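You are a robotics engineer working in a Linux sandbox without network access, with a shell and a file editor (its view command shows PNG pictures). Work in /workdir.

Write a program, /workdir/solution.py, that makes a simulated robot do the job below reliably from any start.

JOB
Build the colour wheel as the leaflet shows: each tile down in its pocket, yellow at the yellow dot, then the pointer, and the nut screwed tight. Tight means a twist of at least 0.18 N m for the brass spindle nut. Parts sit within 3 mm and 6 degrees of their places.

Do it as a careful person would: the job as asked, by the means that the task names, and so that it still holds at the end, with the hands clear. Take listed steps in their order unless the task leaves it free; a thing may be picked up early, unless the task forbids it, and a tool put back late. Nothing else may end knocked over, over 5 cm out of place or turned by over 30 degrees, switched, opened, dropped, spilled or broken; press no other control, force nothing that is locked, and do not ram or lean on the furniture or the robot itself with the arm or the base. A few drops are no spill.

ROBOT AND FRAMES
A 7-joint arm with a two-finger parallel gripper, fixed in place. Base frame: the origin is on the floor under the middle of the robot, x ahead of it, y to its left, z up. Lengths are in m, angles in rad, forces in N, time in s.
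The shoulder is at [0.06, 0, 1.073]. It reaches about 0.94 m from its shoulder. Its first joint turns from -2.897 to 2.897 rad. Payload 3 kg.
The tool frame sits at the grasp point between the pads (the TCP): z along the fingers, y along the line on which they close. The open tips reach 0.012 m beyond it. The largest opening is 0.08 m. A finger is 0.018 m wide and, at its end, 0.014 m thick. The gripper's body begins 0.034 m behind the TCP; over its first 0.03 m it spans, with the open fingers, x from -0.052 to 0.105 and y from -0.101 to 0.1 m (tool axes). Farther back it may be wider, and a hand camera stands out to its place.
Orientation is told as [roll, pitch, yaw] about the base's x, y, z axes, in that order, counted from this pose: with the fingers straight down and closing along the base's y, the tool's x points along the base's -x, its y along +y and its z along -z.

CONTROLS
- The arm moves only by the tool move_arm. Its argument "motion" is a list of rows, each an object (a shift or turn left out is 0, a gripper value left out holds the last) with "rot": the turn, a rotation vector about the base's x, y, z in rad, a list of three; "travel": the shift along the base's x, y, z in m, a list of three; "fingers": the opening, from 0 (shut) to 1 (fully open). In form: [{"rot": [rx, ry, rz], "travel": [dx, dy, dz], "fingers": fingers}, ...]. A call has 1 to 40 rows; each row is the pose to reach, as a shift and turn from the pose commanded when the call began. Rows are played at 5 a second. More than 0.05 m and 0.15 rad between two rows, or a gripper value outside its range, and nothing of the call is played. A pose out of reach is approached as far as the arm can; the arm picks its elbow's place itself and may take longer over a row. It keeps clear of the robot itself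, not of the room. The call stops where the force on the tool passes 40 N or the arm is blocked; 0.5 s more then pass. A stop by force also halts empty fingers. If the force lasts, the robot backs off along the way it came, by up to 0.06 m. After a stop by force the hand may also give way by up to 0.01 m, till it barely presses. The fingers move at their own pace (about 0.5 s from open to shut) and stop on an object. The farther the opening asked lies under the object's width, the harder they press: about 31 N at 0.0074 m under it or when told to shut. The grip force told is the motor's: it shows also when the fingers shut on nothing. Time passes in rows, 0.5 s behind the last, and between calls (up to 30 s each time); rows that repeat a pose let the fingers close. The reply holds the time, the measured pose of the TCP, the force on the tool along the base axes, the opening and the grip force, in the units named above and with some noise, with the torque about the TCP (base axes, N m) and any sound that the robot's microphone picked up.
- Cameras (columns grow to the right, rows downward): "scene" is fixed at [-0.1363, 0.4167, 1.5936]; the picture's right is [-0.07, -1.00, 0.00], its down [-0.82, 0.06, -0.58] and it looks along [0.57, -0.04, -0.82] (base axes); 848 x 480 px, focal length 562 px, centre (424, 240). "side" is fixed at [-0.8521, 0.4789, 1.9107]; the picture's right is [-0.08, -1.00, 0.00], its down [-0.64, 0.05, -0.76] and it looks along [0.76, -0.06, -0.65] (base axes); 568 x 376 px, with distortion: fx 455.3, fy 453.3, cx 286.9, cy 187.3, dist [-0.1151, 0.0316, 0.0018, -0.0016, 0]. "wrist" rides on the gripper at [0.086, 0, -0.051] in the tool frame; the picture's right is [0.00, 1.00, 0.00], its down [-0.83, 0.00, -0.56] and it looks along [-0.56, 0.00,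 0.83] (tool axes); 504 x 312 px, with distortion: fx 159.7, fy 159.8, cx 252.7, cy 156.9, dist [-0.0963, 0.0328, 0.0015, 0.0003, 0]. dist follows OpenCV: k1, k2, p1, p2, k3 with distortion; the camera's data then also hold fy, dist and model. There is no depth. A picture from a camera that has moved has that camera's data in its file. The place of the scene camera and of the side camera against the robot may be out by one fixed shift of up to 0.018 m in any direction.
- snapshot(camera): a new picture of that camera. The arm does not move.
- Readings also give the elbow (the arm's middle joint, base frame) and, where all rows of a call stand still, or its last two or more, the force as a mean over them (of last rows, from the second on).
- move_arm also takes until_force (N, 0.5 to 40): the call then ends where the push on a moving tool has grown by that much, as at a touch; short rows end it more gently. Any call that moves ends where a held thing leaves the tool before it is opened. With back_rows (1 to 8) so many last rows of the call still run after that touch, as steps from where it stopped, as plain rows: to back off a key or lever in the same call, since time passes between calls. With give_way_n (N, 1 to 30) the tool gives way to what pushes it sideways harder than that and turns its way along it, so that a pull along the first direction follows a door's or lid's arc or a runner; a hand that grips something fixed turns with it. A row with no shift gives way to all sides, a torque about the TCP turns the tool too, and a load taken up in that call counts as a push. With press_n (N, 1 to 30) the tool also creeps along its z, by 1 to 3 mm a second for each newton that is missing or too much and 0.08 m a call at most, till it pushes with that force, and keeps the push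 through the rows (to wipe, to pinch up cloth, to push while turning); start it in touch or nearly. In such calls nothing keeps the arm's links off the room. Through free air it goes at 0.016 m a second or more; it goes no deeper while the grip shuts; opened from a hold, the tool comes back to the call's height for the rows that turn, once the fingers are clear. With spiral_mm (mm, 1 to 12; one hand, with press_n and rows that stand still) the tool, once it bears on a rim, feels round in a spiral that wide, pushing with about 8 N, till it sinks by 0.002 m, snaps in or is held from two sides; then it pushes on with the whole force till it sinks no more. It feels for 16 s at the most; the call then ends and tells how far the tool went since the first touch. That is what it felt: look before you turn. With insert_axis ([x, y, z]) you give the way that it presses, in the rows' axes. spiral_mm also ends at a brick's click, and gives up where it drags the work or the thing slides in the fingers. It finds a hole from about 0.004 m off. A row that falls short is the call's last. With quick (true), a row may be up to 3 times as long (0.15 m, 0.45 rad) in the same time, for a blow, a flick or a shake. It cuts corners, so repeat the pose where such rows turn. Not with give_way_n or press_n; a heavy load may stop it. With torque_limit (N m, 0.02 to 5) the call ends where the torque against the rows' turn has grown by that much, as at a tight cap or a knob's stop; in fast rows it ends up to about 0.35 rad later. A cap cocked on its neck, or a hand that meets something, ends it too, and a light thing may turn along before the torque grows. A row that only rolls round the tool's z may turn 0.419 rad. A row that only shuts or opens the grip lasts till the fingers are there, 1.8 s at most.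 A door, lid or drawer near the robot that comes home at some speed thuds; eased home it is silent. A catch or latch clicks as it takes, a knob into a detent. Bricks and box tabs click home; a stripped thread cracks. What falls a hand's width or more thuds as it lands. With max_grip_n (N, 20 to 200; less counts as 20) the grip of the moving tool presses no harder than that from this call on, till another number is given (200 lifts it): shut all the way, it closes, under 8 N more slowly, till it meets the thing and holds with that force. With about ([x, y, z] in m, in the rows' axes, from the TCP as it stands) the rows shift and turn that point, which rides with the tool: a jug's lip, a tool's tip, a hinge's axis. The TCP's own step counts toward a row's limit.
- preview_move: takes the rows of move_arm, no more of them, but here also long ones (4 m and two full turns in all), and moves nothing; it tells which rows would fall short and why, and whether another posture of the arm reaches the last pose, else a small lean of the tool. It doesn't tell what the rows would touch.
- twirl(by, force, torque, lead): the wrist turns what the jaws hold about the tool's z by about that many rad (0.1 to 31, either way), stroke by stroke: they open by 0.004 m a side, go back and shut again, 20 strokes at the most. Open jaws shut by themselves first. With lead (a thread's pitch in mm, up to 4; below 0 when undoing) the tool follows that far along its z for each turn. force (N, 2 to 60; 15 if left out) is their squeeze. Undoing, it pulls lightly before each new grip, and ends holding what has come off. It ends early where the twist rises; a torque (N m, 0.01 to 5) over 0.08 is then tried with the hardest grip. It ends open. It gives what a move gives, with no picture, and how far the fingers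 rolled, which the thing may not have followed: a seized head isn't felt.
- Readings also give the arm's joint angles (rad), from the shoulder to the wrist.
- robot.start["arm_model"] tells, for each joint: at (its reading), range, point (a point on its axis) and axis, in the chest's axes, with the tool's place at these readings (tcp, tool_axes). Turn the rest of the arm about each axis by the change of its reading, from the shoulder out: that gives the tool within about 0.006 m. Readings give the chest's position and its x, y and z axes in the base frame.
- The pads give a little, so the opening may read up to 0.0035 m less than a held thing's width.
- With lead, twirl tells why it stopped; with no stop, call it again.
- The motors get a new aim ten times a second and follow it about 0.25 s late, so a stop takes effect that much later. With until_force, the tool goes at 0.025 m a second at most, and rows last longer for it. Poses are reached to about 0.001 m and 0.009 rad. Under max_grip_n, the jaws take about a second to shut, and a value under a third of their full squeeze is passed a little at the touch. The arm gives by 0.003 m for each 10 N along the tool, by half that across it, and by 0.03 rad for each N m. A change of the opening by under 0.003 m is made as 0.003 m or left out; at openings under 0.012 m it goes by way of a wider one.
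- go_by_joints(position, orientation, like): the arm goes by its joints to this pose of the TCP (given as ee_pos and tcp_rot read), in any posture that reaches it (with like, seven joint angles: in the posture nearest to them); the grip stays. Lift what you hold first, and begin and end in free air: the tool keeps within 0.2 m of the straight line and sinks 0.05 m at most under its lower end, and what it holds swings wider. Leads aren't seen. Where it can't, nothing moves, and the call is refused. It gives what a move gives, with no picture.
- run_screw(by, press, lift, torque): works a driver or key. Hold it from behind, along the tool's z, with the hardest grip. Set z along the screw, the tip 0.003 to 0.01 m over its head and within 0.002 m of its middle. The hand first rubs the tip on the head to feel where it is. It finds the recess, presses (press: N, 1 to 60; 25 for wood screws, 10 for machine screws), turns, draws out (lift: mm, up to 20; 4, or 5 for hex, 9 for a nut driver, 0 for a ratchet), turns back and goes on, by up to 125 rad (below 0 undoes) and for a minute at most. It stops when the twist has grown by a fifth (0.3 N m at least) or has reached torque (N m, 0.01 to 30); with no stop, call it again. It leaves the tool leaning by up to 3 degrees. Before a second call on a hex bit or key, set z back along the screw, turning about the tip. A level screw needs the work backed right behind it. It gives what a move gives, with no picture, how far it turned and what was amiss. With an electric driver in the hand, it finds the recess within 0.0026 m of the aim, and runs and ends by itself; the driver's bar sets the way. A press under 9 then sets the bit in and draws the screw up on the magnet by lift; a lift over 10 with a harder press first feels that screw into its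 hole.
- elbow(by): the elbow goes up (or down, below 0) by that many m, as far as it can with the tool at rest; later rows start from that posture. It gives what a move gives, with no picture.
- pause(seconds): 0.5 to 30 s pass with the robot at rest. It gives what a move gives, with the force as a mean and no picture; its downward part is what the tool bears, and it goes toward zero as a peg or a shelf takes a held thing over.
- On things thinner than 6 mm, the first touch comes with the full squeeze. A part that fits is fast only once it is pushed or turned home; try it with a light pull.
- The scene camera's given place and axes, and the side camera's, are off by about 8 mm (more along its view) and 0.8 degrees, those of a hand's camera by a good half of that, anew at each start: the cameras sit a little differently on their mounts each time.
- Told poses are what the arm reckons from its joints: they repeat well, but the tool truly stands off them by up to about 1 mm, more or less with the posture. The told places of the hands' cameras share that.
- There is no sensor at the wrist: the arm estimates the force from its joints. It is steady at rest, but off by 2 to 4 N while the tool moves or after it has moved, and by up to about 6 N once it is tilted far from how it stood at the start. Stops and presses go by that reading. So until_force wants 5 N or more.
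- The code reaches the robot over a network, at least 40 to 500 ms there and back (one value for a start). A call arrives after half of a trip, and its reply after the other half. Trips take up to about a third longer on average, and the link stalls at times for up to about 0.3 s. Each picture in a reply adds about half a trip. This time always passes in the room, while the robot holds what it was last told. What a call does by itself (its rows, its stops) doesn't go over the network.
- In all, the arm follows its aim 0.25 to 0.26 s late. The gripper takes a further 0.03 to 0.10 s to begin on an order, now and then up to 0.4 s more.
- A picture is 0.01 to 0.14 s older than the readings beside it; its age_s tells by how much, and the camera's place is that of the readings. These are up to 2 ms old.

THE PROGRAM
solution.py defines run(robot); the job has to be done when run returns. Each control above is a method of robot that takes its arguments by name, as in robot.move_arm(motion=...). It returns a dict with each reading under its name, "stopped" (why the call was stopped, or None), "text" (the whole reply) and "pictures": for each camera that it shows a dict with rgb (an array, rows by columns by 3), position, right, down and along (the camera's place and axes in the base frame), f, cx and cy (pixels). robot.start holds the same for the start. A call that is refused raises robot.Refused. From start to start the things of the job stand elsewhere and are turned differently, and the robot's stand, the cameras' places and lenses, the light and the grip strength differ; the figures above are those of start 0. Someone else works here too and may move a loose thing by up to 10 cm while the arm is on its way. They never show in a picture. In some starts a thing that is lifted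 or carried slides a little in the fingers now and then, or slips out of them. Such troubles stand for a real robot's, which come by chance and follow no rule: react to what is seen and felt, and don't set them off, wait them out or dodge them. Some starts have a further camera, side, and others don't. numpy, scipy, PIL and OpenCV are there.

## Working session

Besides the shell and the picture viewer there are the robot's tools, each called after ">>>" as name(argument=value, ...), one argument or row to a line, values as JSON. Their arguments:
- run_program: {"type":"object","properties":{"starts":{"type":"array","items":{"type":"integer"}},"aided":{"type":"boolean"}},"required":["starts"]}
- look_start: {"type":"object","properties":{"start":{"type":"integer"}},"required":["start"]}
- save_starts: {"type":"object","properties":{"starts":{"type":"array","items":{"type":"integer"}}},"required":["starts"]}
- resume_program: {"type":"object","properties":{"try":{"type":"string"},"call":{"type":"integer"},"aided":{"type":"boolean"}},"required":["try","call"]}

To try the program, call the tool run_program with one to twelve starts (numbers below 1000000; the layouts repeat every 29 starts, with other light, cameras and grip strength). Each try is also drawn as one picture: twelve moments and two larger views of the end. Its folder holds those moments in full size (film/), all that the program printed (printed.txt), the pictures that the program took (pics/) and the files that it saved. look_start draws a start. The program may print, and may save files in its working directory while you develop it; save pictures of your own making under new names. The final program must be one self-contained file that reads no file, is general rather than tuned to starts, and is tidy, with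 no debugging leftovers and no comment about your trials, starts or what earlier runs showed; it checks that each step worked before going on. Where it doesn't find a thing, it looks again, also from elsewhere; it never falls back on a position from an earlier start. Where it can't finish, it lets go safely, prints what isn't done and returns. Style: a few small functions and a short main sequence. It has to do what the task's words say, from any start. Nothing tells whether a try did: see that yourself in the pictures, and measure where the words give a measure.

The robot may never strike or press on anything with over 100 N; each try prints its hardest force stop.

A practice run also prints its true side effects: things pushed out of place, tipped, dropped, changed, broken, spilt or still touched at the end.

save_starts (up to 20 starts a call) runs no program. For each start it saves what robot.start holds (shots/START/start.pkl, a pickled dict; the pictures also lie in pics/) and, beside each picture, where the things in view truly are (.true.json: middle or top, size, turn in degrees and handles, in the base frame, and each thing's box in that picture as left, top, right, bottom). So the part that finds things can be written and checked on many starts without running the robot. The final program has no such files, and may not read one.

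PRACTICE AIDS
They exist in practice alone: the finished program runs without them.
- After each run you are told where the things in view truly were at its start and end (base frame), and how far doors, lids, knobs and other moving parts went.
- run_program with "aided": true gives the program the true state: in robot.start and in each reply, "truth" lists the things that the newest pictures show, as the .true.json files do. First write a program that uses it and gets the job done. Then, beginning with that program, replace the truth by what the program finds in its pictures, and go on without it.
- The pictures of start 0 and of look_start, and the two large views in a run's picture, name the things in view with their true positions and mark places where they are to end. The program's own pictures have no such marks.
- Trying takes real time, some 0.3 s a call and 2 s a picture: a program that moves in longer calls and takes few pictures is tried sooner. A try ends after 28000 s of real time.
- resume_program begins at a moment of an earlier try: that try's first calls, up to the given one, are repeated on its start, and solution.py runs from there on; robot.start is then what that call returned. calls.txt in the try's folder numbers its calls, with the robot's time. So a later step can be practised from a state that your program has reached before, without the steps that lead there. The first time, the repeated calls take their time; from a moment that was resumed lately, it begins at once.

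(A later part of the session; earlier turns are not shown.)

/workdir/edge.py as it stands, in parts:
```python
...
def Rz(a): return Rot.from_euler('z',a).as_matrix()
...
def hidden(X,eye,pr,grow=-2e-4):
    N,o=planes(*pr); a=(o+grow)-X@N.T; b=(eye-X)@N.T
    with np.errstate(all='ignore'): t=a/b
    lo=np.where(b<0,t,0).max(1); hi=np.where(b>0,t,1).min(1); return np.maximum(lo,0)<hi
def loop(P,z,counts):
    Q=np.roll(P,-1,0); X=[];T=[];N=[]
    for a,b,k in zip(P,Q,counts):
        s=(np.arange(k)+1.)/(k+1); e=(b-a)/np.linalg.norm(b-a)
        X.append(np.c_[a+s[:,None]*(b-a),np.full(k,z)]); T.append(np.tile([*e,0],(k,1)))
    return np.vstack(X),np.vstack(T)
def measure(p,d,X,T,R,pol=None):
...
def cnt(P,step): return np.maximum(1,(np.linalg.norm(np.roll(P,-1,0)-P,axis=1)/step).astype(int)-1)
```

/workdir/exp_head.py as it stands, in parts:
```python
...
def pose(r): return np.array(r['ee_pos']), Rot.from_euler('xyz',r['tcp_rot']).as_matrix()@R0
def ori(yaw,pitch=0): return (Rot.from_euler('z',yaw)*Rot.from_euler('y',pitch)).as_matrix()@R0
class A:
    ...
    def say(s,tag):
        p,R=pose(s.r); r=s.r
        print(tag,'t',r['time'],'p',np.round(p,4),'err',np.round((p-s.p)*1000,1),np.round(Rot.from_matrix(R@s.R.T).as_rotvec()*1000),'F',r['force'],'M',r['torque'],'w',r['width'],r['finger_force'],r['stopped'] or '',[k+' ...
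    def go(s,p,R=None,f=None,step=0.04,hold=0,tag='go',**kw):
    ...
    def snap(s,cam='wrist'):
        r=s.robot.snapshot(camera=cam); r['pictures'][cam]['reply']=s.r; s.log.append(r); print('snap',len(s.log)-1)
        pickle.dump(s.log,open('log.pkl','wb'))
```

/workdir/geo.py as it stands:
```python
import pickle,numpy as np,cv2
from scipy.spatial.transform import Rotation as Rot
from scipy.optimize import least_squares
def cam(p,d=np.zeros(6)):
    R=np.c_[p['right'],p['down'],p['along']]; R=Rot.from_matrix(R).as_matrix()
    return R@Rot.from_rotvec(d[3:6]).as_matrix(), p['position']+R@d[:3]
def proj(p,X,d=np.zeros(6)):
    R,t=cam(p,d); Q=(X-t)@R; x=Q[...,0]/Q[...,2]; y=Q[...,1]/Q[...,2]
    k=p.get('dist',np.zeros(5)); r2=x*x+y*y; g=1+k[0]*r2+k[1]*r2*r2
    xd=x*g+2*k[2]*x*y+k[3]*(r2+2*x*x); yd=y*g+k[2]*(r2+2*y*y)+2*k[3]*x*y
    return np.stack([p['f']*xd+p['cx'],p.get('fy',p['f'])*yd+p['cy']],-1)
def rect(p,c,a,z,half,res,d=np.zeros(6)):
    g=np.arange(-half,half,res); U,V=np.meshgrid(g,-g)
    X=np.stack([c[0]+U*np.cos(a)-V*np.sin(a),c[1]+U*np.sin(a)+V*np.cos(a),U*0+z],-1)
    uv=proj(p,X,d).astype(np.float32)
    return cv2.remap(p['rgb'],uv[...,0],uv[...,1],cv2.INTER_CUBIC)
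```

>>> run_program(
  starts=[0],
)

```text
start 0: the program ran to its end; ended at 72 s after 78 calls; force stops 0; side effects: none; picture: runs/004_start0/film.png
truly, at the start (base frame, m): yellow ring tile middle [0.25, 0.498, 0.754], turned -63.0 degrees; amber ring tile middle [0.416, 0.53, 0.754], turned -36.0 degrees; orange ring tile middle [0.188, 0.42, 0.754], turned -37.0 degrees; vermilion ring tile middle [0.367, 0.467, 0.754], turned -53.0 degrees; red ring tile middle [0.268, 0.689, 0.754], turned -167.0 degrees; magenta ring tile middle [0.304, 0.437, 0.754], turned -50.0 degrees; violet ring tile middle [0.235, 0.6, 0.754], turned -39.0 degrees; indigo ring tile middle [0.247, 0.369, 0.754], turned 44.0 degrees; blue ring tile middle [0.499, 0.744, 0.754], turned -132.0 degrees; teal ring tile middle [0.189, 0.547, 0.754], turned -40.0 degrees; green ring tile middle [0.13, 0.492, 0.754], turned -160.0 degrees; lime ring tile middle [0.327, 0.58, 0.754], turned -98.0 degrees; yellow kite tile middle [0.59, 0.17, 0.754], turned 140.0 degrees; orange triangle tile middle [0.699, 0.131, 0.754], turned -71.0 degrees; red kite tile middle [0.651, 0.259, 0.754], turned -57.0 degrees; violet triangle tile middle [0.598, -0.025, 0.754], turned -33.0 degrees
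truly, at the end (base frame, m): yellow ring tile middle [0.25, 0.498, 0.754], turned -63.0 degrees; amber ring tile middle [0.416, 0.53, 0.754], turned -36.0 degrees; orange ring tile middle [0.188, 0.42, 0.754], turned -37.0 degrees; vermilion ring tile middle [0.367, 0.467, 0.754], turned -53.0 degrees; red ring tile middle [0.268, 0.689, 0.754], turned -167.0 degrees; magenta ring tile middle [0.498, 0.421, 0.776], turned -15.0 degrees; violet ring tile middle [0.235, 0.6, 0.754], turned -39.0 degrees; indigo ring tile middle [0.247, 0.369, 0.754], turned 44.0 degrees; blue ring tile middle [0.499, 0.744, 0.754], turned -132.0 degrees; teal ring tile middle [0.189, 0.547, 0.754], turned -40.0 degrees; green ring tile middle [0.13, 0.492, 0.754], turned -160.0 degrees; lime ring tile middle [0.327, 0.58, 0.754], turned -98.0 degrees; yellow kite tile middle [0.59, 0.17, 0.754], turned 140.0 degrees; orange triangle tile middle [0.699, 0.131, 0.754], turned -71.0 degrees; red kite tile middle [0.651, 0.259, 0.754], turned -57.0 degrees; violet triangle tile middle [0.598, -0.025, 0.754], turned -33.0 degrees
-0.2  0. ] [-2. -2. -2.] F [0.4, 0.5, 1.3] M [0.04, 0.16, 0.12] w 0.0347 0.0  []
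snap 9
shut t 52.3 p [0.3054 0.4365 0.7682] err [ 0.9 -0.2  0.2] [ 1. -2. -2.] F [0.6, 0.4, 1.6] M [0.05, 0.19, 0.12] w 0.0116 30.9  ['mean force:[0.53, 0.45, 1.41]']
snap 10
go t 53.6 p [0.3048 0.4364 0.8098] err [ 0.3 -0.3 -0.2] [-2. -2. -2.] F [0.4, 0.5, -1.3] M [-0.05, 0.11, 0.03] w 0.0116 30.7  []
snap 11
go t 55.3 p [0.3044 0.4368 0.8493] err [-0.1  0.1 -0.7] [-2. -4.  0.] F [-0.2, 0.5, 0.8] M [0.04, 0.1, 0.12] w 0.0116 30.5  []
go t 56.9 p [0.4973 0.4216 0.8505] err [-0.5  0.   0.5] [-1. -2.  0.] F [-0.5, 0.2, 0.9] M [0.02, 0.01, 0.05] w 0.0116 30.6  []
snap 12
go t 57.9 p [0.498  0.4219 0.8203] err [0.2 0.3 0.3] [-1. -3. -4.] F [-0.2, -0.5, 1.6] M [0.03, 0.0, 0.07] w 0.0116 30.9  []
snap 13
go t 59.0 p [0.4978 0.4215 0.802 ] err [-0.  -0.1  0. ] [-1. -4. -2.] F [-0.5, 0.0, 1.5] M [0.04, -0.02, 0.1] w 0.0116 30.7  []
snap 14
snap 15
ins t 60.6 p [0.4978 0.4212 0.7986] err [-0.  -0.4 -0.4] [-1. -4. -3.] F [-0.9, 0.2, 1.0] M [0.03, -0.06, 0.1] w 0.0116 30.6  ['mean force:[-0.8, 0.07, 1.38]']
ins t 61.8 p [0.4978 0.4212 0.7966] err [-0.  -0.4 -0.4] [-1. -4. -3.] F [0.1, 0.0, 0.2] M [0.05, 0.06, 0.1] w 0.0116 31.1  ['mean force:[0.02, 0.04, 0.29]']
ins t 63.0 p [0.4977 0.422  0.7949] err [-0.1  0.4 -0.1] [ 1. -4. -3.] F [0.1, 1.6, 1.7] M [0.12, 0.03, 0.09] w 0.0116 31.2  ['mean force:[0.27, 1.3, 1.89]']
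ins t 64.2 p [0.4978 0.4218 0.7925] err [-0.   0.2 -0.5] [-1. -4. -3.] F [-0.1, 1.1, 1.3] M [0.02, 0.0, 0.06] w 0.0116 30.7  ['mean force:[-0.15, 1.24, 1.43]']
ins t 65.4 p [0.4978 0.4219 0.7905] err [-0.   0.3 -0.5] [-1. -4. -3.] F [0.2, -0.6, 0.9] M [0.13, 0.08, 0.07] w 0.0116 31.3  ['mean force:[0.21, -0.54, 0.8]']
ins t 66.7 p [0.4979 0.4219 0.7901] err [0.1 0.3 0.1] [-1. -2. -3.] F [0.1, 0.5, 2.5] M [0.03, 0.09, 0.08] w 0.0116 30.9  ['mean force:[-0.06, 0.2, 2.44]']
ins t 67.9 p [0.4978 0.4218 0.79  ] err [-0.   0.2  1. ] [ 1. -2. -3.] F [0.1, 3.0, 2.9] M [0.07, 0.09, 0.07] w 0.0116 30.2  ['mean force:[0.01, 2.85, 2.9]']
ins t 69.1 p [0.4981 0.4217 0.7899] err [0.3 0.1 1.9] [ 0.  0. -4.] F [-0.4, 0.6, 5.7] M [0.03, 0.12, 0.09] w 0.0112 30.9  ['mean force:[-0.5, 0.63, 5.65]']
snap 16
go t 70.7 p [0.498  0.4216 0.7899] err [0.2 0.  1.9] [-0. -1. -4.] F [-0.3, 0.9, 1.0] M [-0.06, 0.05, 0.08] w 0.0224 0.1  ['mean force:[-0.16, 0.92, 1.2]']
go t 71.7 p [0.4978 0.4214 0.8292] err [-0.  -0.2 -0.8] [-1. -2. -2.] F [0.6, 0.9, -0.5] M [-0.01, 0.14, 0.02] w 0.0224 0.1  []
snap 17
```

```bash
cd /workdir; cut -c1-135 runs/004_start0/printed.txt | head -56; cat > sheet.py <<'EOF'
import pickle,cv2,numpy as np,sys
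L=pickle.load(open(sys.argv[1]+'/log.pkl','rb')); idx=[int(a) for a in sys.argv[2:]]
ims=[cv2.resize(list(L[i]['pictures'].values())[0]['rgb'][:,:,::-1],(856,530),interpolation=cv2.INTER_CUBIC) for i in idx]
ims+=[ims[0]*0]*(len(ims)%2)
cv2.imwrite('v/a.png',np.vstack([np.hstack(ims[j:j+2]) for j in range(0,len(ims),2)]))
EOF
python3 sheet.py runs/004_start0 3 5 11 13 14 17
```

```text
go t 1.9 p [0.5295 0.1004 0.8498] err [-0.5  0.4 -0.2] [-1.  1.  1.] F [0.6, 0.1, 1.1] M [0.02, -0.02, 0.07] w 0.0 24.2  []
snap 0
go t 3.3 p [0.5601 0.1145 0.7652] err [ 0.1 -0.5  0.2] [-2.  2. -1.] F [1.2, -1.7, 1.3] M [0.07, 0.21, 0.16] w 0.0 24.3  []
snap 1
same t 4.3 p [0.5599 0.1148 0.765 ] err [-0.1 -0.2  0. ] [-1. -1. -1.] F [1.3, -2.0, 1.3] M [0.1, 0.19, 0.16] w 0.0 24.4  ['mean force:
same t 5.1 p [0.56   0.1148 0.765 ] err [ 0.  -0.2  0. ] [-1. -1. -1.] F [1.2, -1.9, 1.4] M [0.1, 0.19, 0.17] w 0.0 24.2  ['mean force:
same t 5.9 p [0.56   0.1148 0.765 ] err [ 0.  -0.2  0. ] [-1. -1. -1.] F [1.3, -2.0, 1.2] M [0.12, 0.21, 0.16] w 0.0 23.8  ['mean force
same t 6.8 p [0.56   0.1148 0.765 ] err [ 0.  -0.2  0. ] [-1. -1. -1.] F [1.4, -1.9, 1.5] M [0.1, 0.21, 0.16] w 0.0 24.2  ['mean force:
+x t 7.6 p [0.56   0.1148 0.765 ] err [-0.3 -0.2  0. ] [-1. -1. -1.] F [1.1, -2.0, 1.5] M [0.11, 0.17, 0.16] w 0.0 23.7  []
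+x t 8.4 p [0.5609 0.1148 0.765 ] err [ 0.3 -0.2  0. ] [-1. -1. -1.] F [0.5, -0.6, 1.5] M [-0.03, 0.11, 0.14] w 0.0 24.2  []
+x t 9.2 p [0.5608 0.1148 0.765 ] err [-0.1 -0.2  0. ] [-1. -1. -1.] F [0.5, -0.8, 1.6] M [-0.02, 0.1, 0.14] w 0.0 24.1  []
+x t 10.1 p [0.5608 0.1148 0.765 ] err [-0.4 -0.2  0. ] [-1. -1. -1.] F [0.6, -0.5, 1.4] M [-0.04, 0.1, 0.14] w 0.0 24.0  []
+x t 10.9 p [0.5618 0.1147 0.765 ] err [ 0.3 -0.3  0. ] [-1. -1. -1.] F [-0.2, -0.3, 1.1] M [-0.08, 0.02, 0.12] w 0.0 23.9  []
+x t 11.7 p [0.5615 0.1148 0.7651] err [-0.3 -0.2  0.1] [-1. -1. -1.] F [0.2, -0.2, 0.4] M [-0.08, 0.05, 0.14] w 0.0 23.9  []
-x t 12.5 p [0.5615 0.1148 0.7651] err [ 0.  -0.2  0.1] [-1. -1. -1.] F [0.0, -0.1, 0.3] M [-0.09, 0.03, 0.14] w 0.0 24.5  []
-x t 13.3 p [0.5615 0.1148 0.7651] err [ 0.3 -0.2  0.1] [-1. -1. -1.] F [0.3, -0.2, 0.3] M [-0.08, 0.06, 0.13] w 0.0 24.4  []
-x t 14.2 p [0.5615 0.1148 0.7651] err [ 0.6 -0.2  0.1] [-1. -1. -1.] F [0.2, -0.2, 0.5] M [-0.08, 0.04, 0.13] w 0.0 24.3  []
-x t 15.0 p [0.5605 0.1149 0.7651] err [-0.1 -0.1  0.1] [-1. -1. -1.] F [0.1, 0.2, 0.9] M [-0.11, 0.04, 0.13] w 0.0 24.2  []
-x t 15.8 p [0.5606 0.1149 0.7651] err [ 0.3 -0.1  0.1] [-1. -1. -1.] F [0.1, 0.3, 0.9] M [-0.12, 0.05, 0.12] w 0.0 24.7  []
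-x t 16.6 p [0.5606 0.1149 0.7651] err [ 0.6 -0.1  0.1] [-1. -1. -1.] F [0.0, 0.2, 1.1] M [-0.12, 0.04, 0.12] w 0.0 24.5  []
+yaw t 17.4 p [0.5605 0.1149 0.7651] err [ 0.5 -0.1  0.1] [-1. -1. -4.] F [0.1, 0.2, 0.9] M [-0.11, 0.04, 0.12] w 0.0 24.6  []
+yaw t 18.2 p [0.5605 0.1149 0.7651] err [ 0.5 -0.1  0.1] [-1. -1.  2.] F [-0.2, 0.6, 0.8] M [-0.15, 0.04, 0.12] w 0.0 24.5  []
+yaw t 19.0 p [0.5605 0.1149 0.7651] err [ 0.5 -0.1  0.1] [-1. -1. -1.] F [-0.1, 0.8, 0.7] M [-0.16, 0.03, 0.12] w 0.0 23.9  []
pause t 21.8 p [0.5605 0.1149 0.7651] err [ 0.5 -0.1  0.1] [-1. -1. -1.] F [-0.1, 0.7, 0.8] M [-0.14, 0.04, 0.12] w 0.0 24.0  ['mean fo
go t 22.7 p [0.5622 0.1167 0.7647] err [2.2 1.7 7.7] [ -3. -10.   1.] F [-2.0, 2.8, 15.7] M [-0.07, 0.04, 0.13] w 0.0 23.8  []
touch t 23.9 p [0.5634 0.118  0.7643] err [3.4 3.  9.3] [ -1. -13.  -0.] F [-0.1, 5.2, 17.3] M [-0.06, 0.01, 0.09] w 0.0 24.2  ['mean f
touch t 25.1 p [0.56   0.1141 0.7533] err [ 0.  -0.9 -0.7] [-4. -1. -3.] F [1.0, 0.9, -0.7] M [-0.11, 0.19, 0.11] w 0.0 24.6  ['mean fo
touch t 26.3 p [0.5601 0.1151 0.7531] err [0.1 0.1 0.1] [-1. -1. -1.] F [1.4, -0.2, 0.6] M [0.01, 0.23, 0.07] w 0.0 24.2  ['mean force:
touch t 27.5 p [0.5601 0.1151 0.753 ] err [0.1 0.1 1. ] [-1. -1. -1.] F [0.5, -0.5, 3.0] M [0.02, 0.22, 0.08] w 0.0 24.5  ['mean force:
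touch t 28.7 p [0.5601 0.1151 0.753 ] err [0.1 0.1 2. ] [-1. -1. -1.] F [-0.2, -0.6, 5.5] M [0.0, 0.27, 0.08] w 0.0 24.4  ['mean force:
touch t 30.0 p [0.5601 0.1151 0.753 ] err [0.1 0.1 3. ] [-1. -1. -1.] F [-1.0, -0.8, 8.0] M [0.0, 0.3, 0.07] w 0.0 23.9  ['mean force:[
touch t 31.2 p [0.5601 0.1151 0.753 ] err [0.1 0.1 4. ] [-1. -1. -1.] F [-2.1, -0.9, 10.3] M [0.0, 0.31, 0.07] w 0.0 24.1  ['mean force
go t 32.2 p [0.5597 0.1151 0.7994] err [-0.3  0.1 -0.6] [-1. -1. -1.] F [0.0, 0.0, -0.3] M [0.01, 0.06, 0.1] w 0.035 0.1  []
go t 33.2 p [0.5924 0.1735 0.7995] err [ 0.1  0.8 -0.5] [-3.  4.  3.] F [0.0, -0.2, -0.2] M [0.06, 0.05, 0.12] w 0.035 0.1  []
snap 2
go t 34.2 p [0.5929 0.1728 0.7688] err [0.6 0.1 0.8] [-2.  1.  2.] F [0.2, -0.7, 0.4] M [0.17, 0.05, -0.02] w 0.035 0.0  []
snap 3
shut t 35.4 p [0.5926 0.1725 0.768 ] err [ 0.3 -0.2  0. ] [-2.  1.  2.] F [0.7, -0.3, 0.7] M [0.08, 0.07, 0.06] w 0.0125 30.8  ['mean f
snap 4
go t 36.4 p [0.5923 0.1723 0.7992] err [-0.  -0.4 -0.8] [-0.  3.  2.] F [-0.4, 0.4, -0.2] M [0.06, 0.02, 0.04] w 0.0125 31.3  []
snap 5
go t 37.5 p [0.5921 0.1723 0.8402] err [-0.2 -0.4  0.2] [-0.  3.  2.] F [1.1, 0.0, -1.3] M [0.03, 0.19, 0.08] w 0.0125 30.8  []
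go t 40.0 p [0.5921 0.1727 0.8399] err [-0.2  0.  -0.1] [1. 2. 4.] F [0.8, 0.3, -0.1] M [0.09, 0.21, 0.15] w 0.0125 31.2  []
snap 6
go t 42.6 p [0.5928 0.1726 0.8002] err [ 0.5 -0.1  0.2] [ 0. -3. -5.] F [-0.8, 0.0, 0.2] M [0.03, -0.1, 0.04] w 0.0125 31.5  []
go t 43.4 p [0.5927 0.1728 0.7685] err [0.4 0.1 0.5] [-0. -4. -5.] F [0.1, 0.4, 0.3] M [-0.08, 0.07, 0.01] w 0.0125 30.5  []
go t 44.5 p [0.5923 0.1726 0.768 ] err [-0.  -0.1  0. ] [-0. -4.  1.] F [-0.4, 0.9, -0.1] M [-0.11, 0.04, 0.0] w 0.0248 0.0  ['mean for
snap 7
go t 45.6 p [0.5919 0.1723 0.8297] err [-0.4 -0.4 -0.3] [-1. -3.  3.] F [0.9, 0.4, -0.2] M [0.03, 0.09, 0.05] w 0.0248 0.0  []
go t 48.2 p [0.401  0.2503 0.8699] err [ 1.   0.3 -0.1] [-2. -2. -2.] F [-0.6, -0.3, -0.2] M [0.08, 0.03, -0.01] w 0.0347 0.1  []
go t 50.0 p [0.3052 0.4365 0.7992] err [ 0.7 -0.2 -0.8] [-5. -2. -2.] F [0.1, 0.3, 1.0] M [0.05, -0.01, 0.08] w 0.0347 0.0  []
snap 8
go t 51.1 p [0.3054 0.4365 0.768 ] err [ 0.9 -0.2  0. ] [-2. -2. -2.] F [0.4, 0.5, 1.3] M [0.04, 0.16, 0.12] w 0.0347 0.0  []
snap 9
shut t 52.3 p [0.3054 0.4365 0.7682] err [ 0.9 -0.2  0.2] [ 1. -2. -2.] F [0.6, 0.4, 1.6] M [0.05, 0.19, 0.12] w 0.0116 30.9  ['mean fo
snap 10
```

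View /workdir/v/a.png

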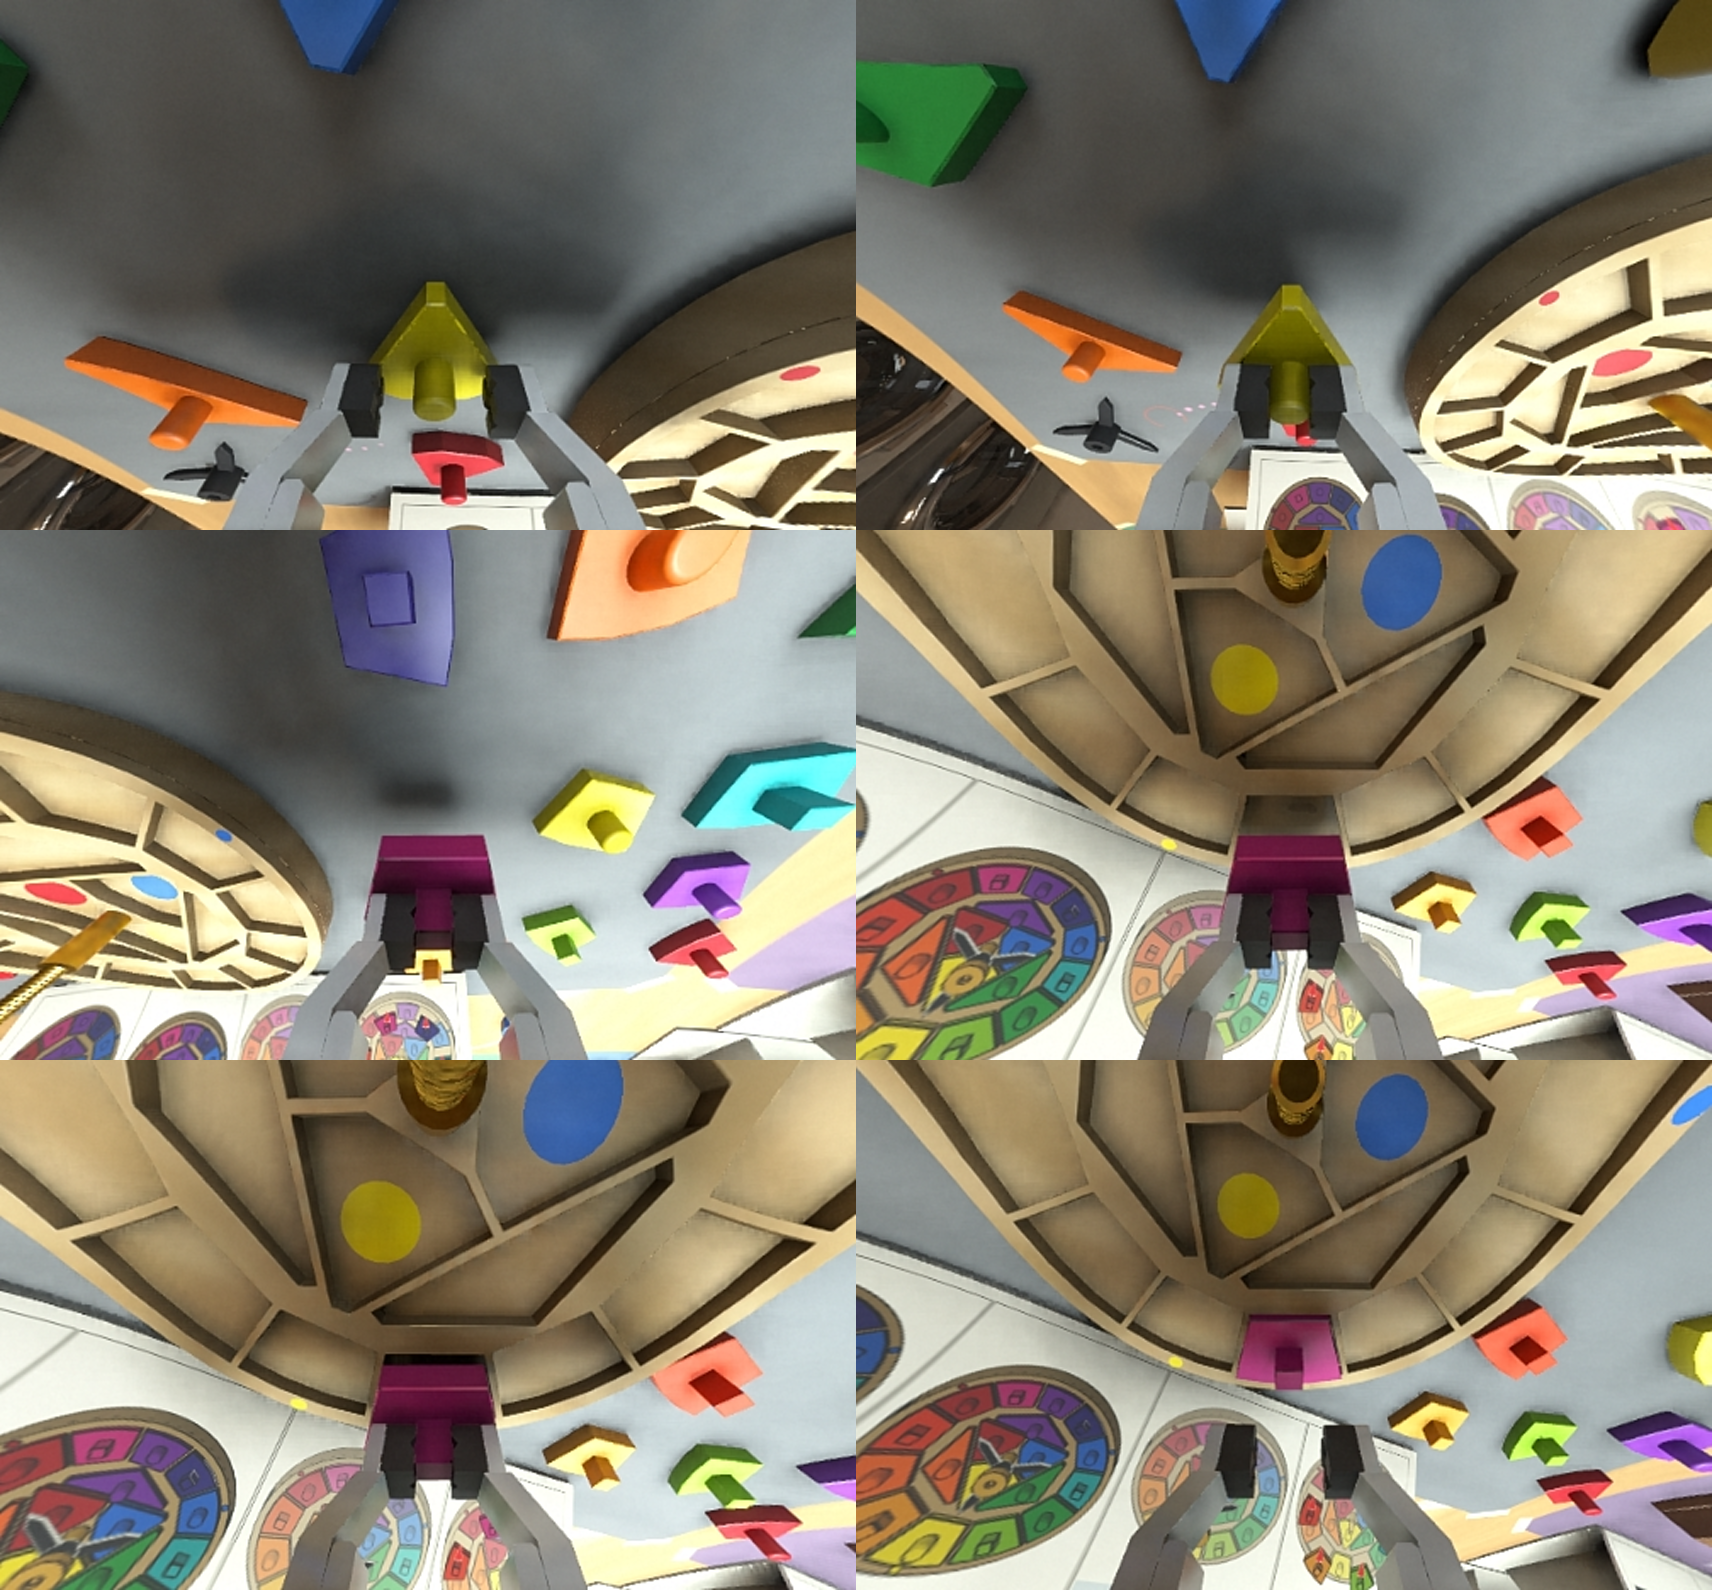

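```bash
cd /workdir; cat > t10.py <<'EOF'
from edge import *
L=[r['pictures']['wrist'] for r in pickle.load(open('runs/003_start0/log.pkl','rb'))]
L2=[list(r['pictures'].values())[0] for r in pickle.load(open('runs/004_start0/log.pkl','rb'))]
d=np.load('cal1.npy')[:6]
def circ(r,n=24,a0=0): a=np.arange(n)*2*np.pi/n+a0; return np.c_[np.cos(a),np.sin(a)]*r
def fit(build,x,views,name):
    x=np.array(x); x0=x.copy(); C=[cnt(p[0],0.0015) for p in build(x)[0]]
    def model(x):
        prs,holes=build(x); X=[];T=[]
        for (P,z0,z1),c in zip(prs,C):
            for z in (z0,z1): a,b=loop(P,z,c); X.append(a);T.append(b)
        for P,z in holes: a,b=loop(P,z,np.ones(len(P),int)); X.append(a);T.append(b)
        return prs,np.vstack(X),np.vstack(T)
    for Rr in (4,3,2,1.5,1.2,1.2):
        prs,X,T=model(x); M=[]
        for p in views:
            R=Rz(x[3]); eye=(cam(p,d)[1]-x[:3])@R
            a,n,ok=measure(p,d,X@R.T+x[:3],T@R.T,Rr)
            for pr in prs: ok&=~hidden(X,eye,pr,-5e-5)
            M.append((a[ok],n[ok],ok))
        def res(x):
            W=model(x)[1]@Rz(x[3]).T+x[:3]
            return np.concatenate([((proj(p,W[ok],d)-a)*n).sum(1) for p,(a,n,ok) in zip(views,M)]+[(x-x0)*20,[(x[2]-x0[2])*1e5]])
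        s=least_squares(res,x,loss='cauchy',f_scale=.4,x_scale=1e-3); x=s.x
    print(name,len(s.fun),np.median(abs(s.fun)).round(2),x[:4].round(4),(x[4:]*1000).round(2)); out=[]
    W=model(x)[1]@Rz(x[3]).T+x[:3]
    for p,(a,n,ok) in zip(views,M):
        c=proj(p,x[:3]+[0,0,.008],d); k=400/(2.6*np.abs(proj(p,W[ok],d)-c).max())
        im=cv2.warpAffine(p['rgb'][...,::-1],np.array([[k,0,200-k*c[0]],[0,k,200-k*c[1]]]),(400,400),flags=cv2.INTER_CUBIC)
        im=(255*(im/255)**.6).astype(np.uint8)
        for u in (proj(p,W[ok],d)-c)*k+200: cv2.circle(im,tuple(np.round(u).astype(int)),1,(0,0,255),-1)
        out.append(im)
    return np.hstack(out)
def ptr(x):
    rh,hh,ho,Ln,w,Ls,t,zb=x[4:]; arm=np.array([(0.008,-w),(Ls,-w),(Ln,0),(Ls,w),(0.008,w)])
    return [(circ(rh),0,hh)]+[(arm@Rz(k*2*np.pi/3)[:2,:2].T,zb,t) for k in range(3)],[(circ(ho),hh)]
def nut(x): return [(circ(x[4],12),x[7],x[5])],[(circ(x[6]),x[5])]
a=fit(ptr,[0.8055,0.1935,0.7406,np.radians(88),0.0105,0.018,0.0045,0.052,0.0055,0.04,0.003,0],[L[15],L[8],L[13],L2[5]],'ptr')
b=fit(nut,[0.4415,0.1728,0.7406,np.radians(0),0.0155,0.012,0.004,0],[L[16],L[13],L[3],L[1]],'nut')
cv2.imwrite('v/a.png',np.vstack([a,b]))
EOF
python3 t10.py
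```

```text
ptr 855 0.25 [0.8036 0.1904 0.7406 1.5621] [10.88 16.86 11.   54.29  5.74 40.18  2.83  2.3 ]Traceback (most recent call last):
  File "/workdir/t10.py", line 38, in <module>
    a=fit(ptr,[0.8055,0.1935,0.7406,np.radians(88),0.0105,0.018,0.0045,0.052,0.0055,0.04,0.003,0],[L[15],L[8],L[13],L2[5]],'ptr')
  File "/workdir/t10.py", line 28, in fit
    c=proj(p,x[:3]+[0,0,.008],d); k=400/(2.6*np.abs(proj(p,W[ok],d)-c).max())
                                             ~~~~~~~~~~~~~~~~~~~~~~~~~~~~~^^
    return umr_maximum(a, axis, None, out, keepdims, initial, where)
ValueError: zero-size array to reduction operation maximum which has no identity
```

View /workdir/v/a.png

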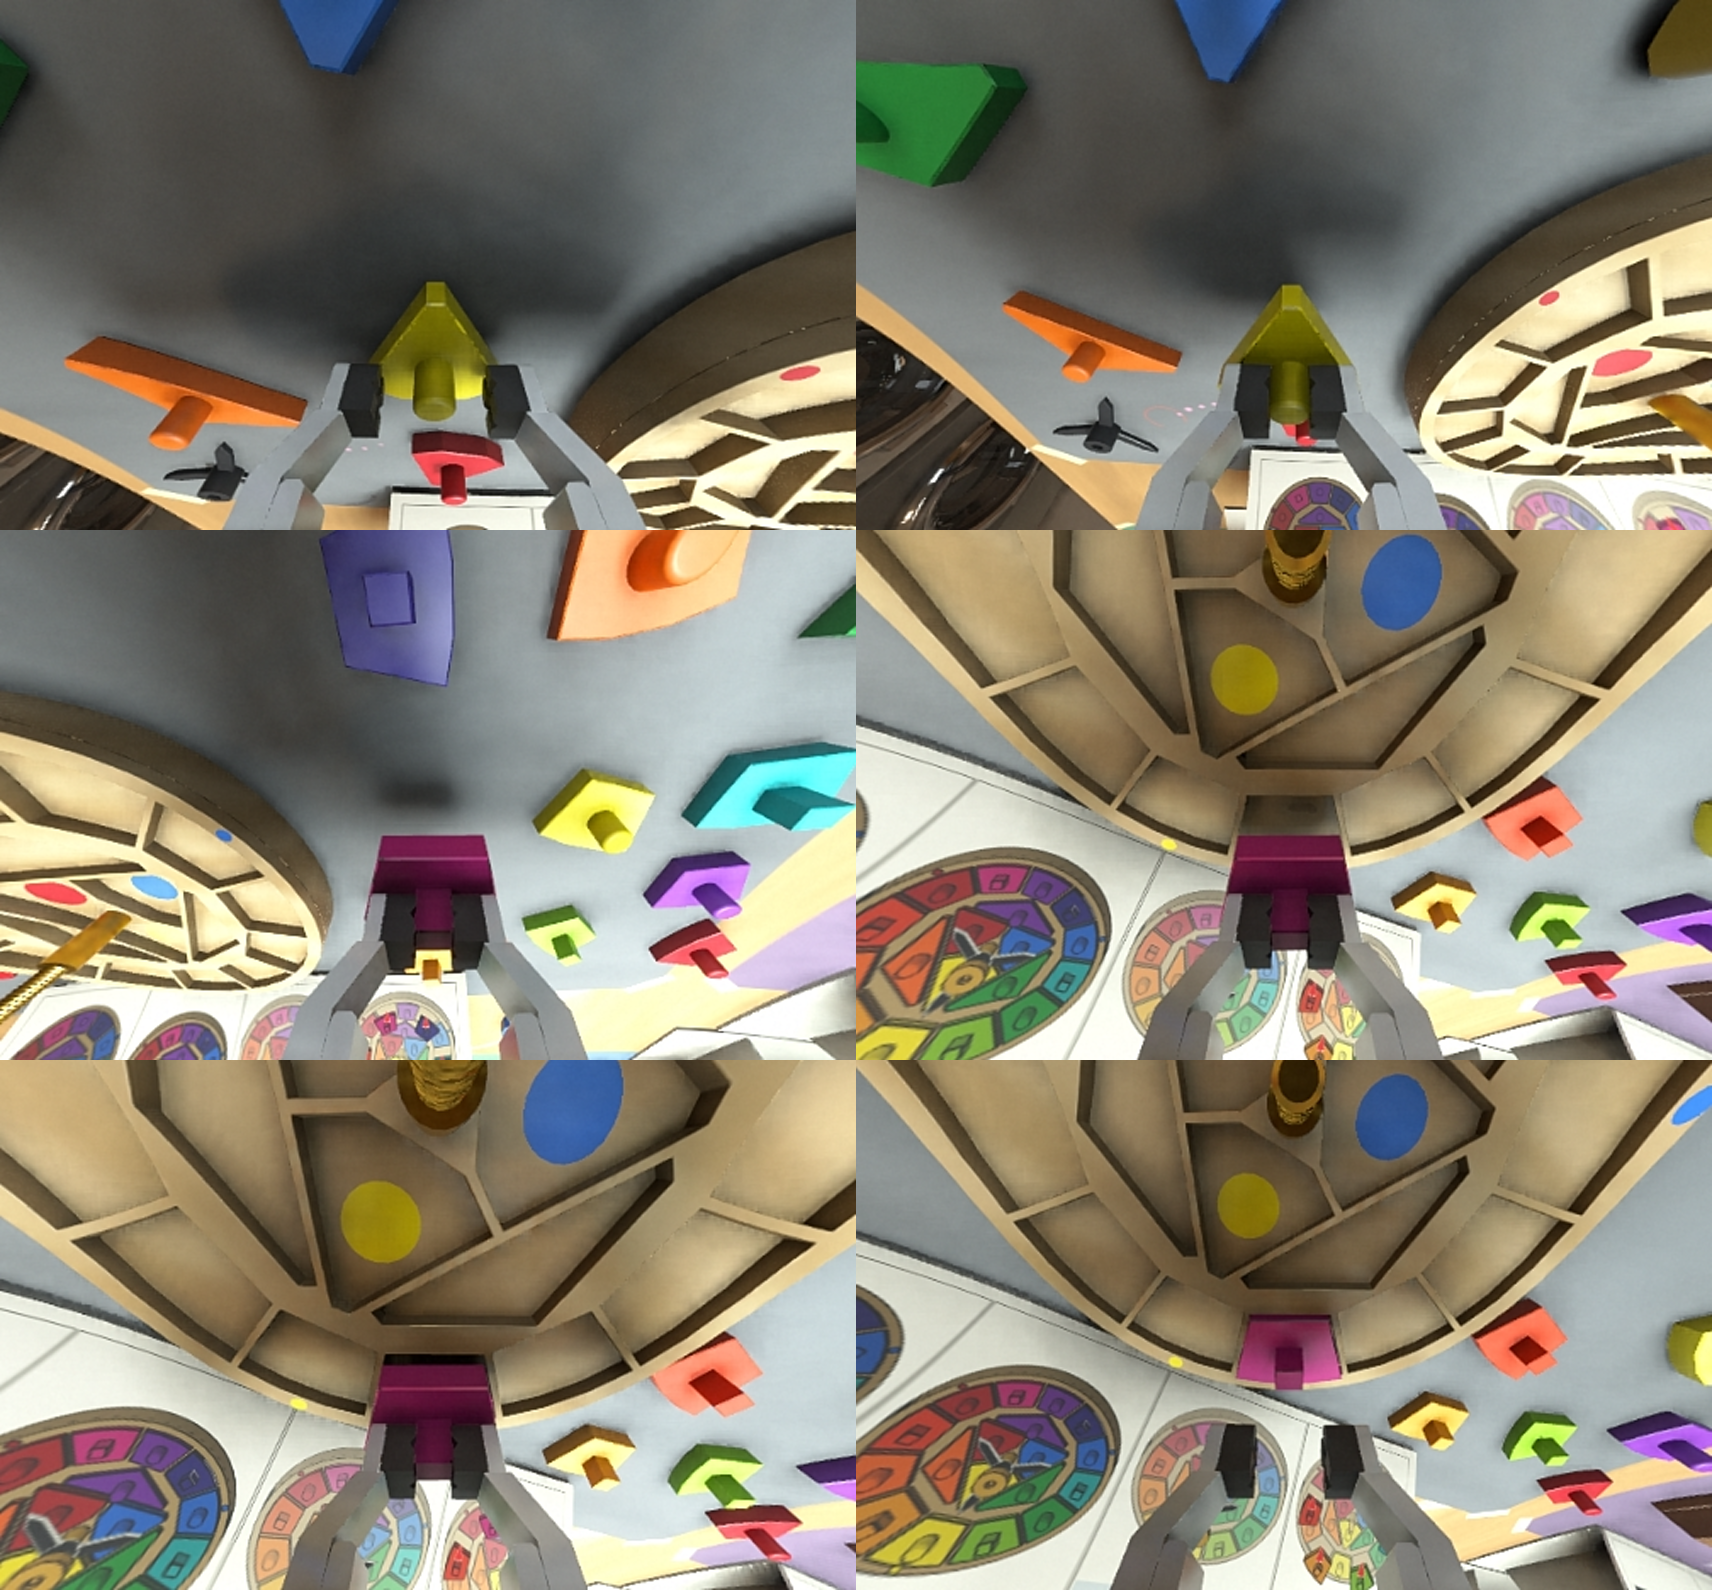

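```bash
cd /workdir; rm v/a.png; sed -i 's/\[0.8055,0.1935,0.7406,np.radians(88),0.0105,0.018,0.0045,0.052,0.0055,0.04,0.003,0\],\[L\[15\],L\[8\],L\[13\],L2\[5\]\]/[0.8036,0.1904,0.7406,1.562,0.0108,0.017,0.0045,0.054,0.0057,0.04,0.003,0],[L[15],L[8],L[13],L[9]]/; s/for Rr in (4,3,2,1.5,1.2,1.2)/for Rr in (2.5,2,1.5,1.2,1.2)/' t10.py; python3 t10.py
```

```text
ptr 1160 0.21 [0.8036 0.1903 0.7406 1.5637] [10.85 16.91  4.22 54.69  5.96 40.06  2.86  2.45]
nut 374 0.1 [ 0.4392  0.1694  0.7406 -0.1573] [15.05 15.94  4.11  5.07]
```

View /workdir/v/a.png

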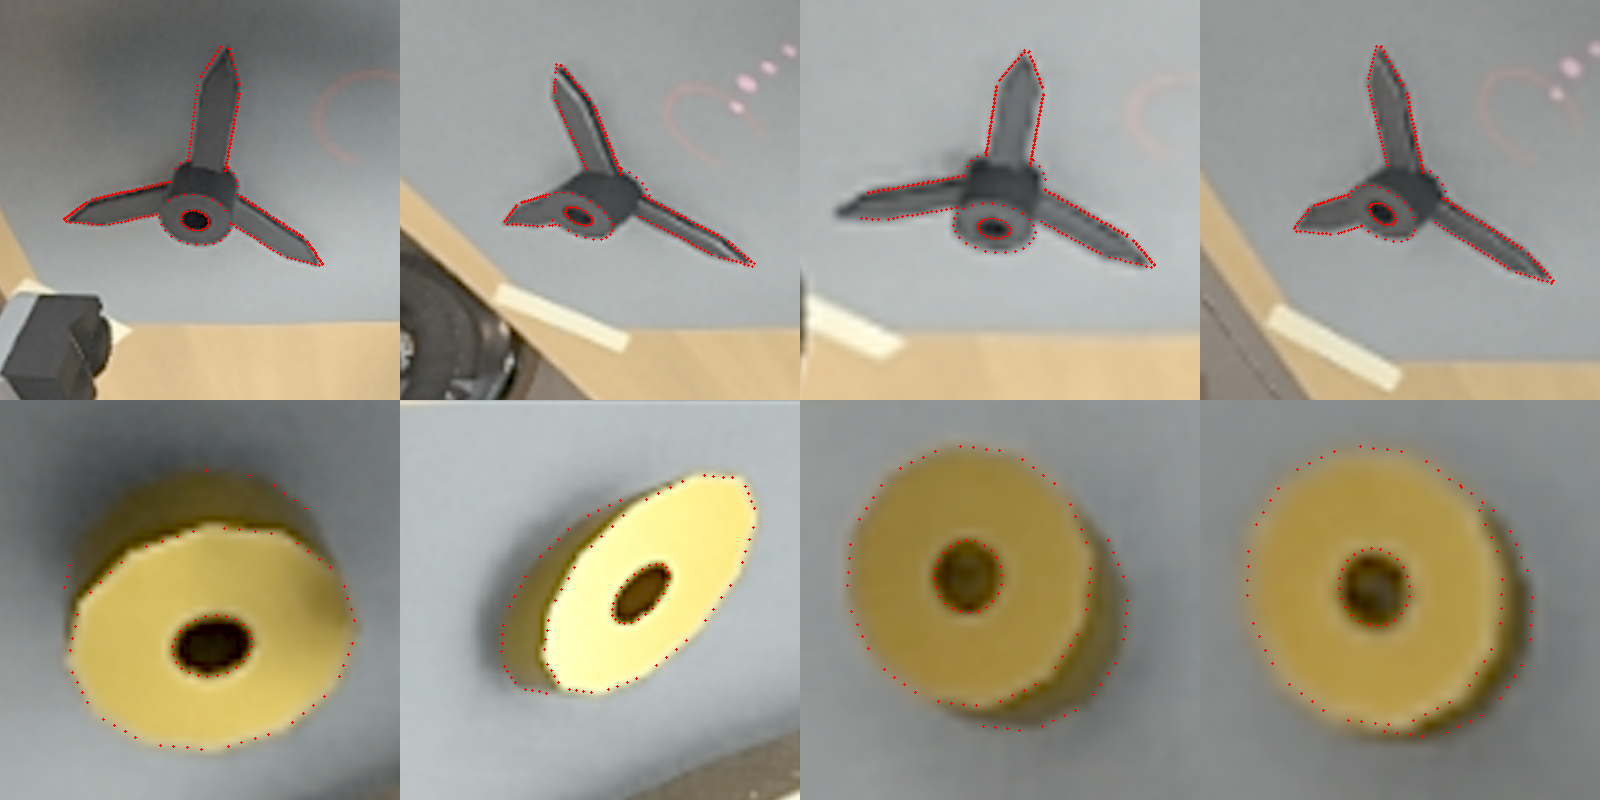

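```bash
cd /workdir; cp exp_head.py solution.py; cat >> solution.py <<'EOF'
def run(robot):
    a=A(robot); y=0.785; c=np.array([0.474,0.3327]); U=lambda t:np.array([np.cos(t),np.sin(t)])
    k=np.array([0.8036,0.1903]); t=1.5637-2*np.pi/3
    a.go([0.7,0.15,0.85],ori(0.3),f=0.04); a.go([*k,0.8],ori(t+np.pi/3)); a.snap()
    a.go([*k,0.759]); a.go(a.p,f=0,tag='shut'); a.go([*k,0.79]); a.snap()
    a.go([0.65,0.15,0.87]); a.go([*c,0.87],ori(y+np.pi/3)); a.snap(); a.go([*c,0.846]); a.snap()
    for z in (0.842,0.839,0.836,0.833,0.828,0.822,0.817,0.815,0.813,0.812,0.811,0.81): a.go([*c,z],hold=2,tag='ins')
    a.snap(); a.go(a.p,f=0.035); a.go([*c,0.87]); a.snap()
    k=np.array([0.4392,0.1694]); t=-0.1573+np.radians(15+60)
    a.go([*k,0.87],ori(t),f=0.05); a.go([*k,0.79]); a.snap(); a.go([*k,0.758]); a.snap(); a.go(a.p,f=0,tag='shut'); a.go([*k,0.79]); a.snap()
    a.go([*k,0.87]); a.go([*c,0.87],ori(y)); a.snap(); a.go([*c,0.846]); a.snap()
    for z in (0.842,0.840,0.839,0.838,0.837,0.836,0.835): a.go([*c,z],hold=2,tag='nut')
    a.snap(); a.snap('scene')
    for i in range(9):
        a.r=robot.twirl(by=6.3 if i<4 else 20,lead=1.25,torque=0.3); a.p,a.R=pose(a.r); a.say('twirl'); print(a.r['text'] if i==0 or a.r['stopped'] else ''); a.snap()
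        if a.r['stopped']: break
    a.go(a.p,f=0.05); a.go(a.p+[0,0,0.04]); a.snap()
EOF
```

```text
(no output)
```

>>> run_program(
  starts=[0],
)

```text
start 0: the program ran to its end; ended at 226 s after 63 calls; force stops 0; side effects: none; picture: runs/005_start0/film.png
truly, at the start (base frame, m): yellow ring tile middle [0.25, 0.498, 0.754], turned -63.0 degrees; amber ring tile middle [0.416, 0.53, 0.754], turned -36.0 degrees; orange ring tile middle [0.188, 0.42, 0.754], turned -37.0 degrees; vermilion ring tile middle [0.367, 0.467, 0.754], turned -53.0 degrees; red ring tile middle [0.268, 0.689, 0.754], turned -167.0 degrees; magenta ring tile middle [0.304, 0.437, 0.754], turned -50.0 degrees; violet ring tile middle [0.235, 0.6, 0.754], turned -39.0 degrees; indigo ring tile middle [0.247, 0.369, 0.754], turned 44.0 degrees; blue ring tile middle [0.499, 0.744, 0.754], turned -132.0 degrees; teal ring tile middle [0.189, 0.547, 0.754], turned -40.0 degrees; green ring tile middle [0.13, 0.492, 0.754], turned -160.0 degrees; lime ring tile middle [0.327, 0.58, 0.754], turned -98.0 degrees; yellow kite tile middle [0.59, 0.17, 0.754], turned 140.0 degrees; orange triangle tile middle [0.699, 0.131, 0.754], turned -71.0 degrees; red kite tile middle [0.651, 0.259, 0.754], turned -57.0 degrees; violet triangle tile middle [0.598, -0.025, 0.754], turned -33.0 degrees
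truly, at the end (base frame, m): yellow ring tile middle [0.25, 0.498, 0.754], turned -63.0 degrees; amber ring tile middle [0.416, 0.53, 0.754], turned -36.0 degrees; orange ring tile middle [0.188, 0.42, 0.754], turned -37.0 degrees; vermilion ring tile middle [0.367, 0.467, 0.754], turned -53.0 degrees; red ring tile middle [0.268, 0.689, 0.754], turned -167.0 degrees; magenta ring tile middle [0.304, 0.437, 0.754], turned -50.0 degrees; violet ring tile middle [0.235, 0.6, 0.754], turned -39.0 degrees; indigo ring tile middle [0.247, 0.369, 0.754], turned 44.0 degrees; blue ring tile middle [0.499, 0.744, 0.754], turned -132.0 degrees; teal ring tile middle [0.189, 0.547, 0.754], turned -40.0 degrees; green ring tile middle [0.13, 0.492, 0.754], turned -160.0 degrees; lime ring tile middle [0.327, 0.58, 0.754], turned -98.0 degrees; yellow kite tile middle [0.59, 0.17, 0.754], turned 140.0 degrees; orange triangle tile middle [0.699, 0.131, 0.754], turned -71.0 degrees; red kite tile middle [0.651, 0.259, 0.754], turned -57.0 degrees; violet triangle tile middle [0.598, -0.025, 0.754], turned -33.0 degrees
 0.2, 0.11] w 0.0284 30.9  ['mean force:[-0.12, 0.41, 0.57]']
nut t 48.8 p [0.4736 0.3322 0.8354] err [-0.4 -0.5  0.4] [ 1. -1. -0.] F [-1.3, 0.8, 0.5] M [0.0, 0.13, 0.14] w 0.0281 31.0  ['mean force:[-1.2, 0.73, 0.43]']
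snap 11
snap 12
twirl t 77.6 p [0.4739 0.3324 0.8347] err [0. 0. 0.] [0. 0. 0.] F [-1.0, 1.3, -0.5] M [-0.1, -0.02, 0.11] w 0.0436 0.0  ['mean force:[-0.89, 1.36, -0.61]', 'fingers rolled:6.301', 'strokes:4']
time: 77.6
ee_pos: [0.4739, 0.3324, 0.8347]
tcp_rot: [0.002, 0.007, 0.758]
force: [-1.0, 1.3, -0.5]
mean force: [-0.89, 1.36, -0.61]
torque: [-0.1, -0.02, 0.11]
width: 0.0436
finger_force: 0.0
joint angles: [0.654, 0.36, 0.021, 2.283, -0.016, 0.508, -0.072]
elbow: [0.2081, 0.1159, 1.3399]
chest position: [-0.0, -0.0001, 1.0731]
chest axes: [[1.0, 0.0, 0.0], [0.0, 1.0, 0.0], [0.0, 0.0, 1.0]]
fingers rolled: 6.301
strokes: 4
snap 13
twirl t 106.2 p [0.4734 0.3327 0.8339] err [0. 0. 0.] [0. 0. 0.] F [-0.8, 0.8, 0.5] M [-0.02, -0.02, 0.04] w 0.0426 0.1  ['mean force:[-0.68, 0.63, 0.63]', 'fingers rolled:6.301', 'strokes:4']

snap 14
twirl t 134.7 p [0.4737 0.3316 0.8324] err [0. 0. 0.] [0. 0. 0.] F [-0.3, 0.2, -0.7] M [0.01, -0.02, 0.02] w 0.0426 0.1  ['mean force:[-0.34, 0.28, -0.66]', 'fingers rolled:6.301', 'strokes:4']

snap 15
twirl t 163.7 p [0.4738 0.3315 0.8303] err [0. 0. 0.] [0. 0. 0.] F [0.2, 0.6, 1.0] M [-0.05, 0.05, 0.05] w 0.0426 0.0  ['mean force:[0.17, 0.52, 0.64]', 'fingers rolled:6.301', 'strokes:4']

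snap 16
twirl t 223.8 p [0.4728 0.3309 0.828 ] err [0. 0. 0.] [0. 0. 0.] F [-0.1, 0.2, -0.5] M [0.0, 0.01, 0.02] w 0.0429 0.1 the twist at the wrist rose to the torque asked for ['mean force:[-0.21, 0.37, -0.38]', 'fingers rolled:12.619', 'strokes:7']
time: 223.8
ee_pos: [0.4728, 0.3309, 0.828]
tcp_rot: [-0.004, 0.024, 1.325]
force: [-0.1, 0.2, -0.5]
mean force: [-0.21, 0.37, -0.38]
torque: [0.0, 0.01, 0.02]
width: 0.0429
finger_force: 0.1
joint angles: [0.665, 0.374, 0.012, 2.281, -0.045, 0.504, -0.609]
elbow: [0.21, 0.119, 1.337]
chest position: [-0.0, -0.0001, 1.0731]
chest axes: [[1.0, 0.0, 0.0], [0.0, 1.0, 0.0], [0.0, 0.0, 1.0]]
fingers rolled: 12.619
strokes: 7
stopped: the twist at the wrist rose to the torque asked for
snap 17
go t 225.0 p [0.4728 0.3309 0.828 ] err [0. 0. 0.] [0. 0. 0.] F [-0.3, 0.3, -0.5] M [-0.01, -0.02, 0.03] w 0.0498 0.0  ['mean force:[-0.31, 0.34, -0.42]']
go t 226.0 p [0.4727 0.331  0.8682] err [-0.1  0.1  0.2] [ 1. -1.  0.] F [-0.7, 0.0, -0.7] M [-0.06, -0.02, 0.16] w 0.0498 0.0  []
snap 18
```

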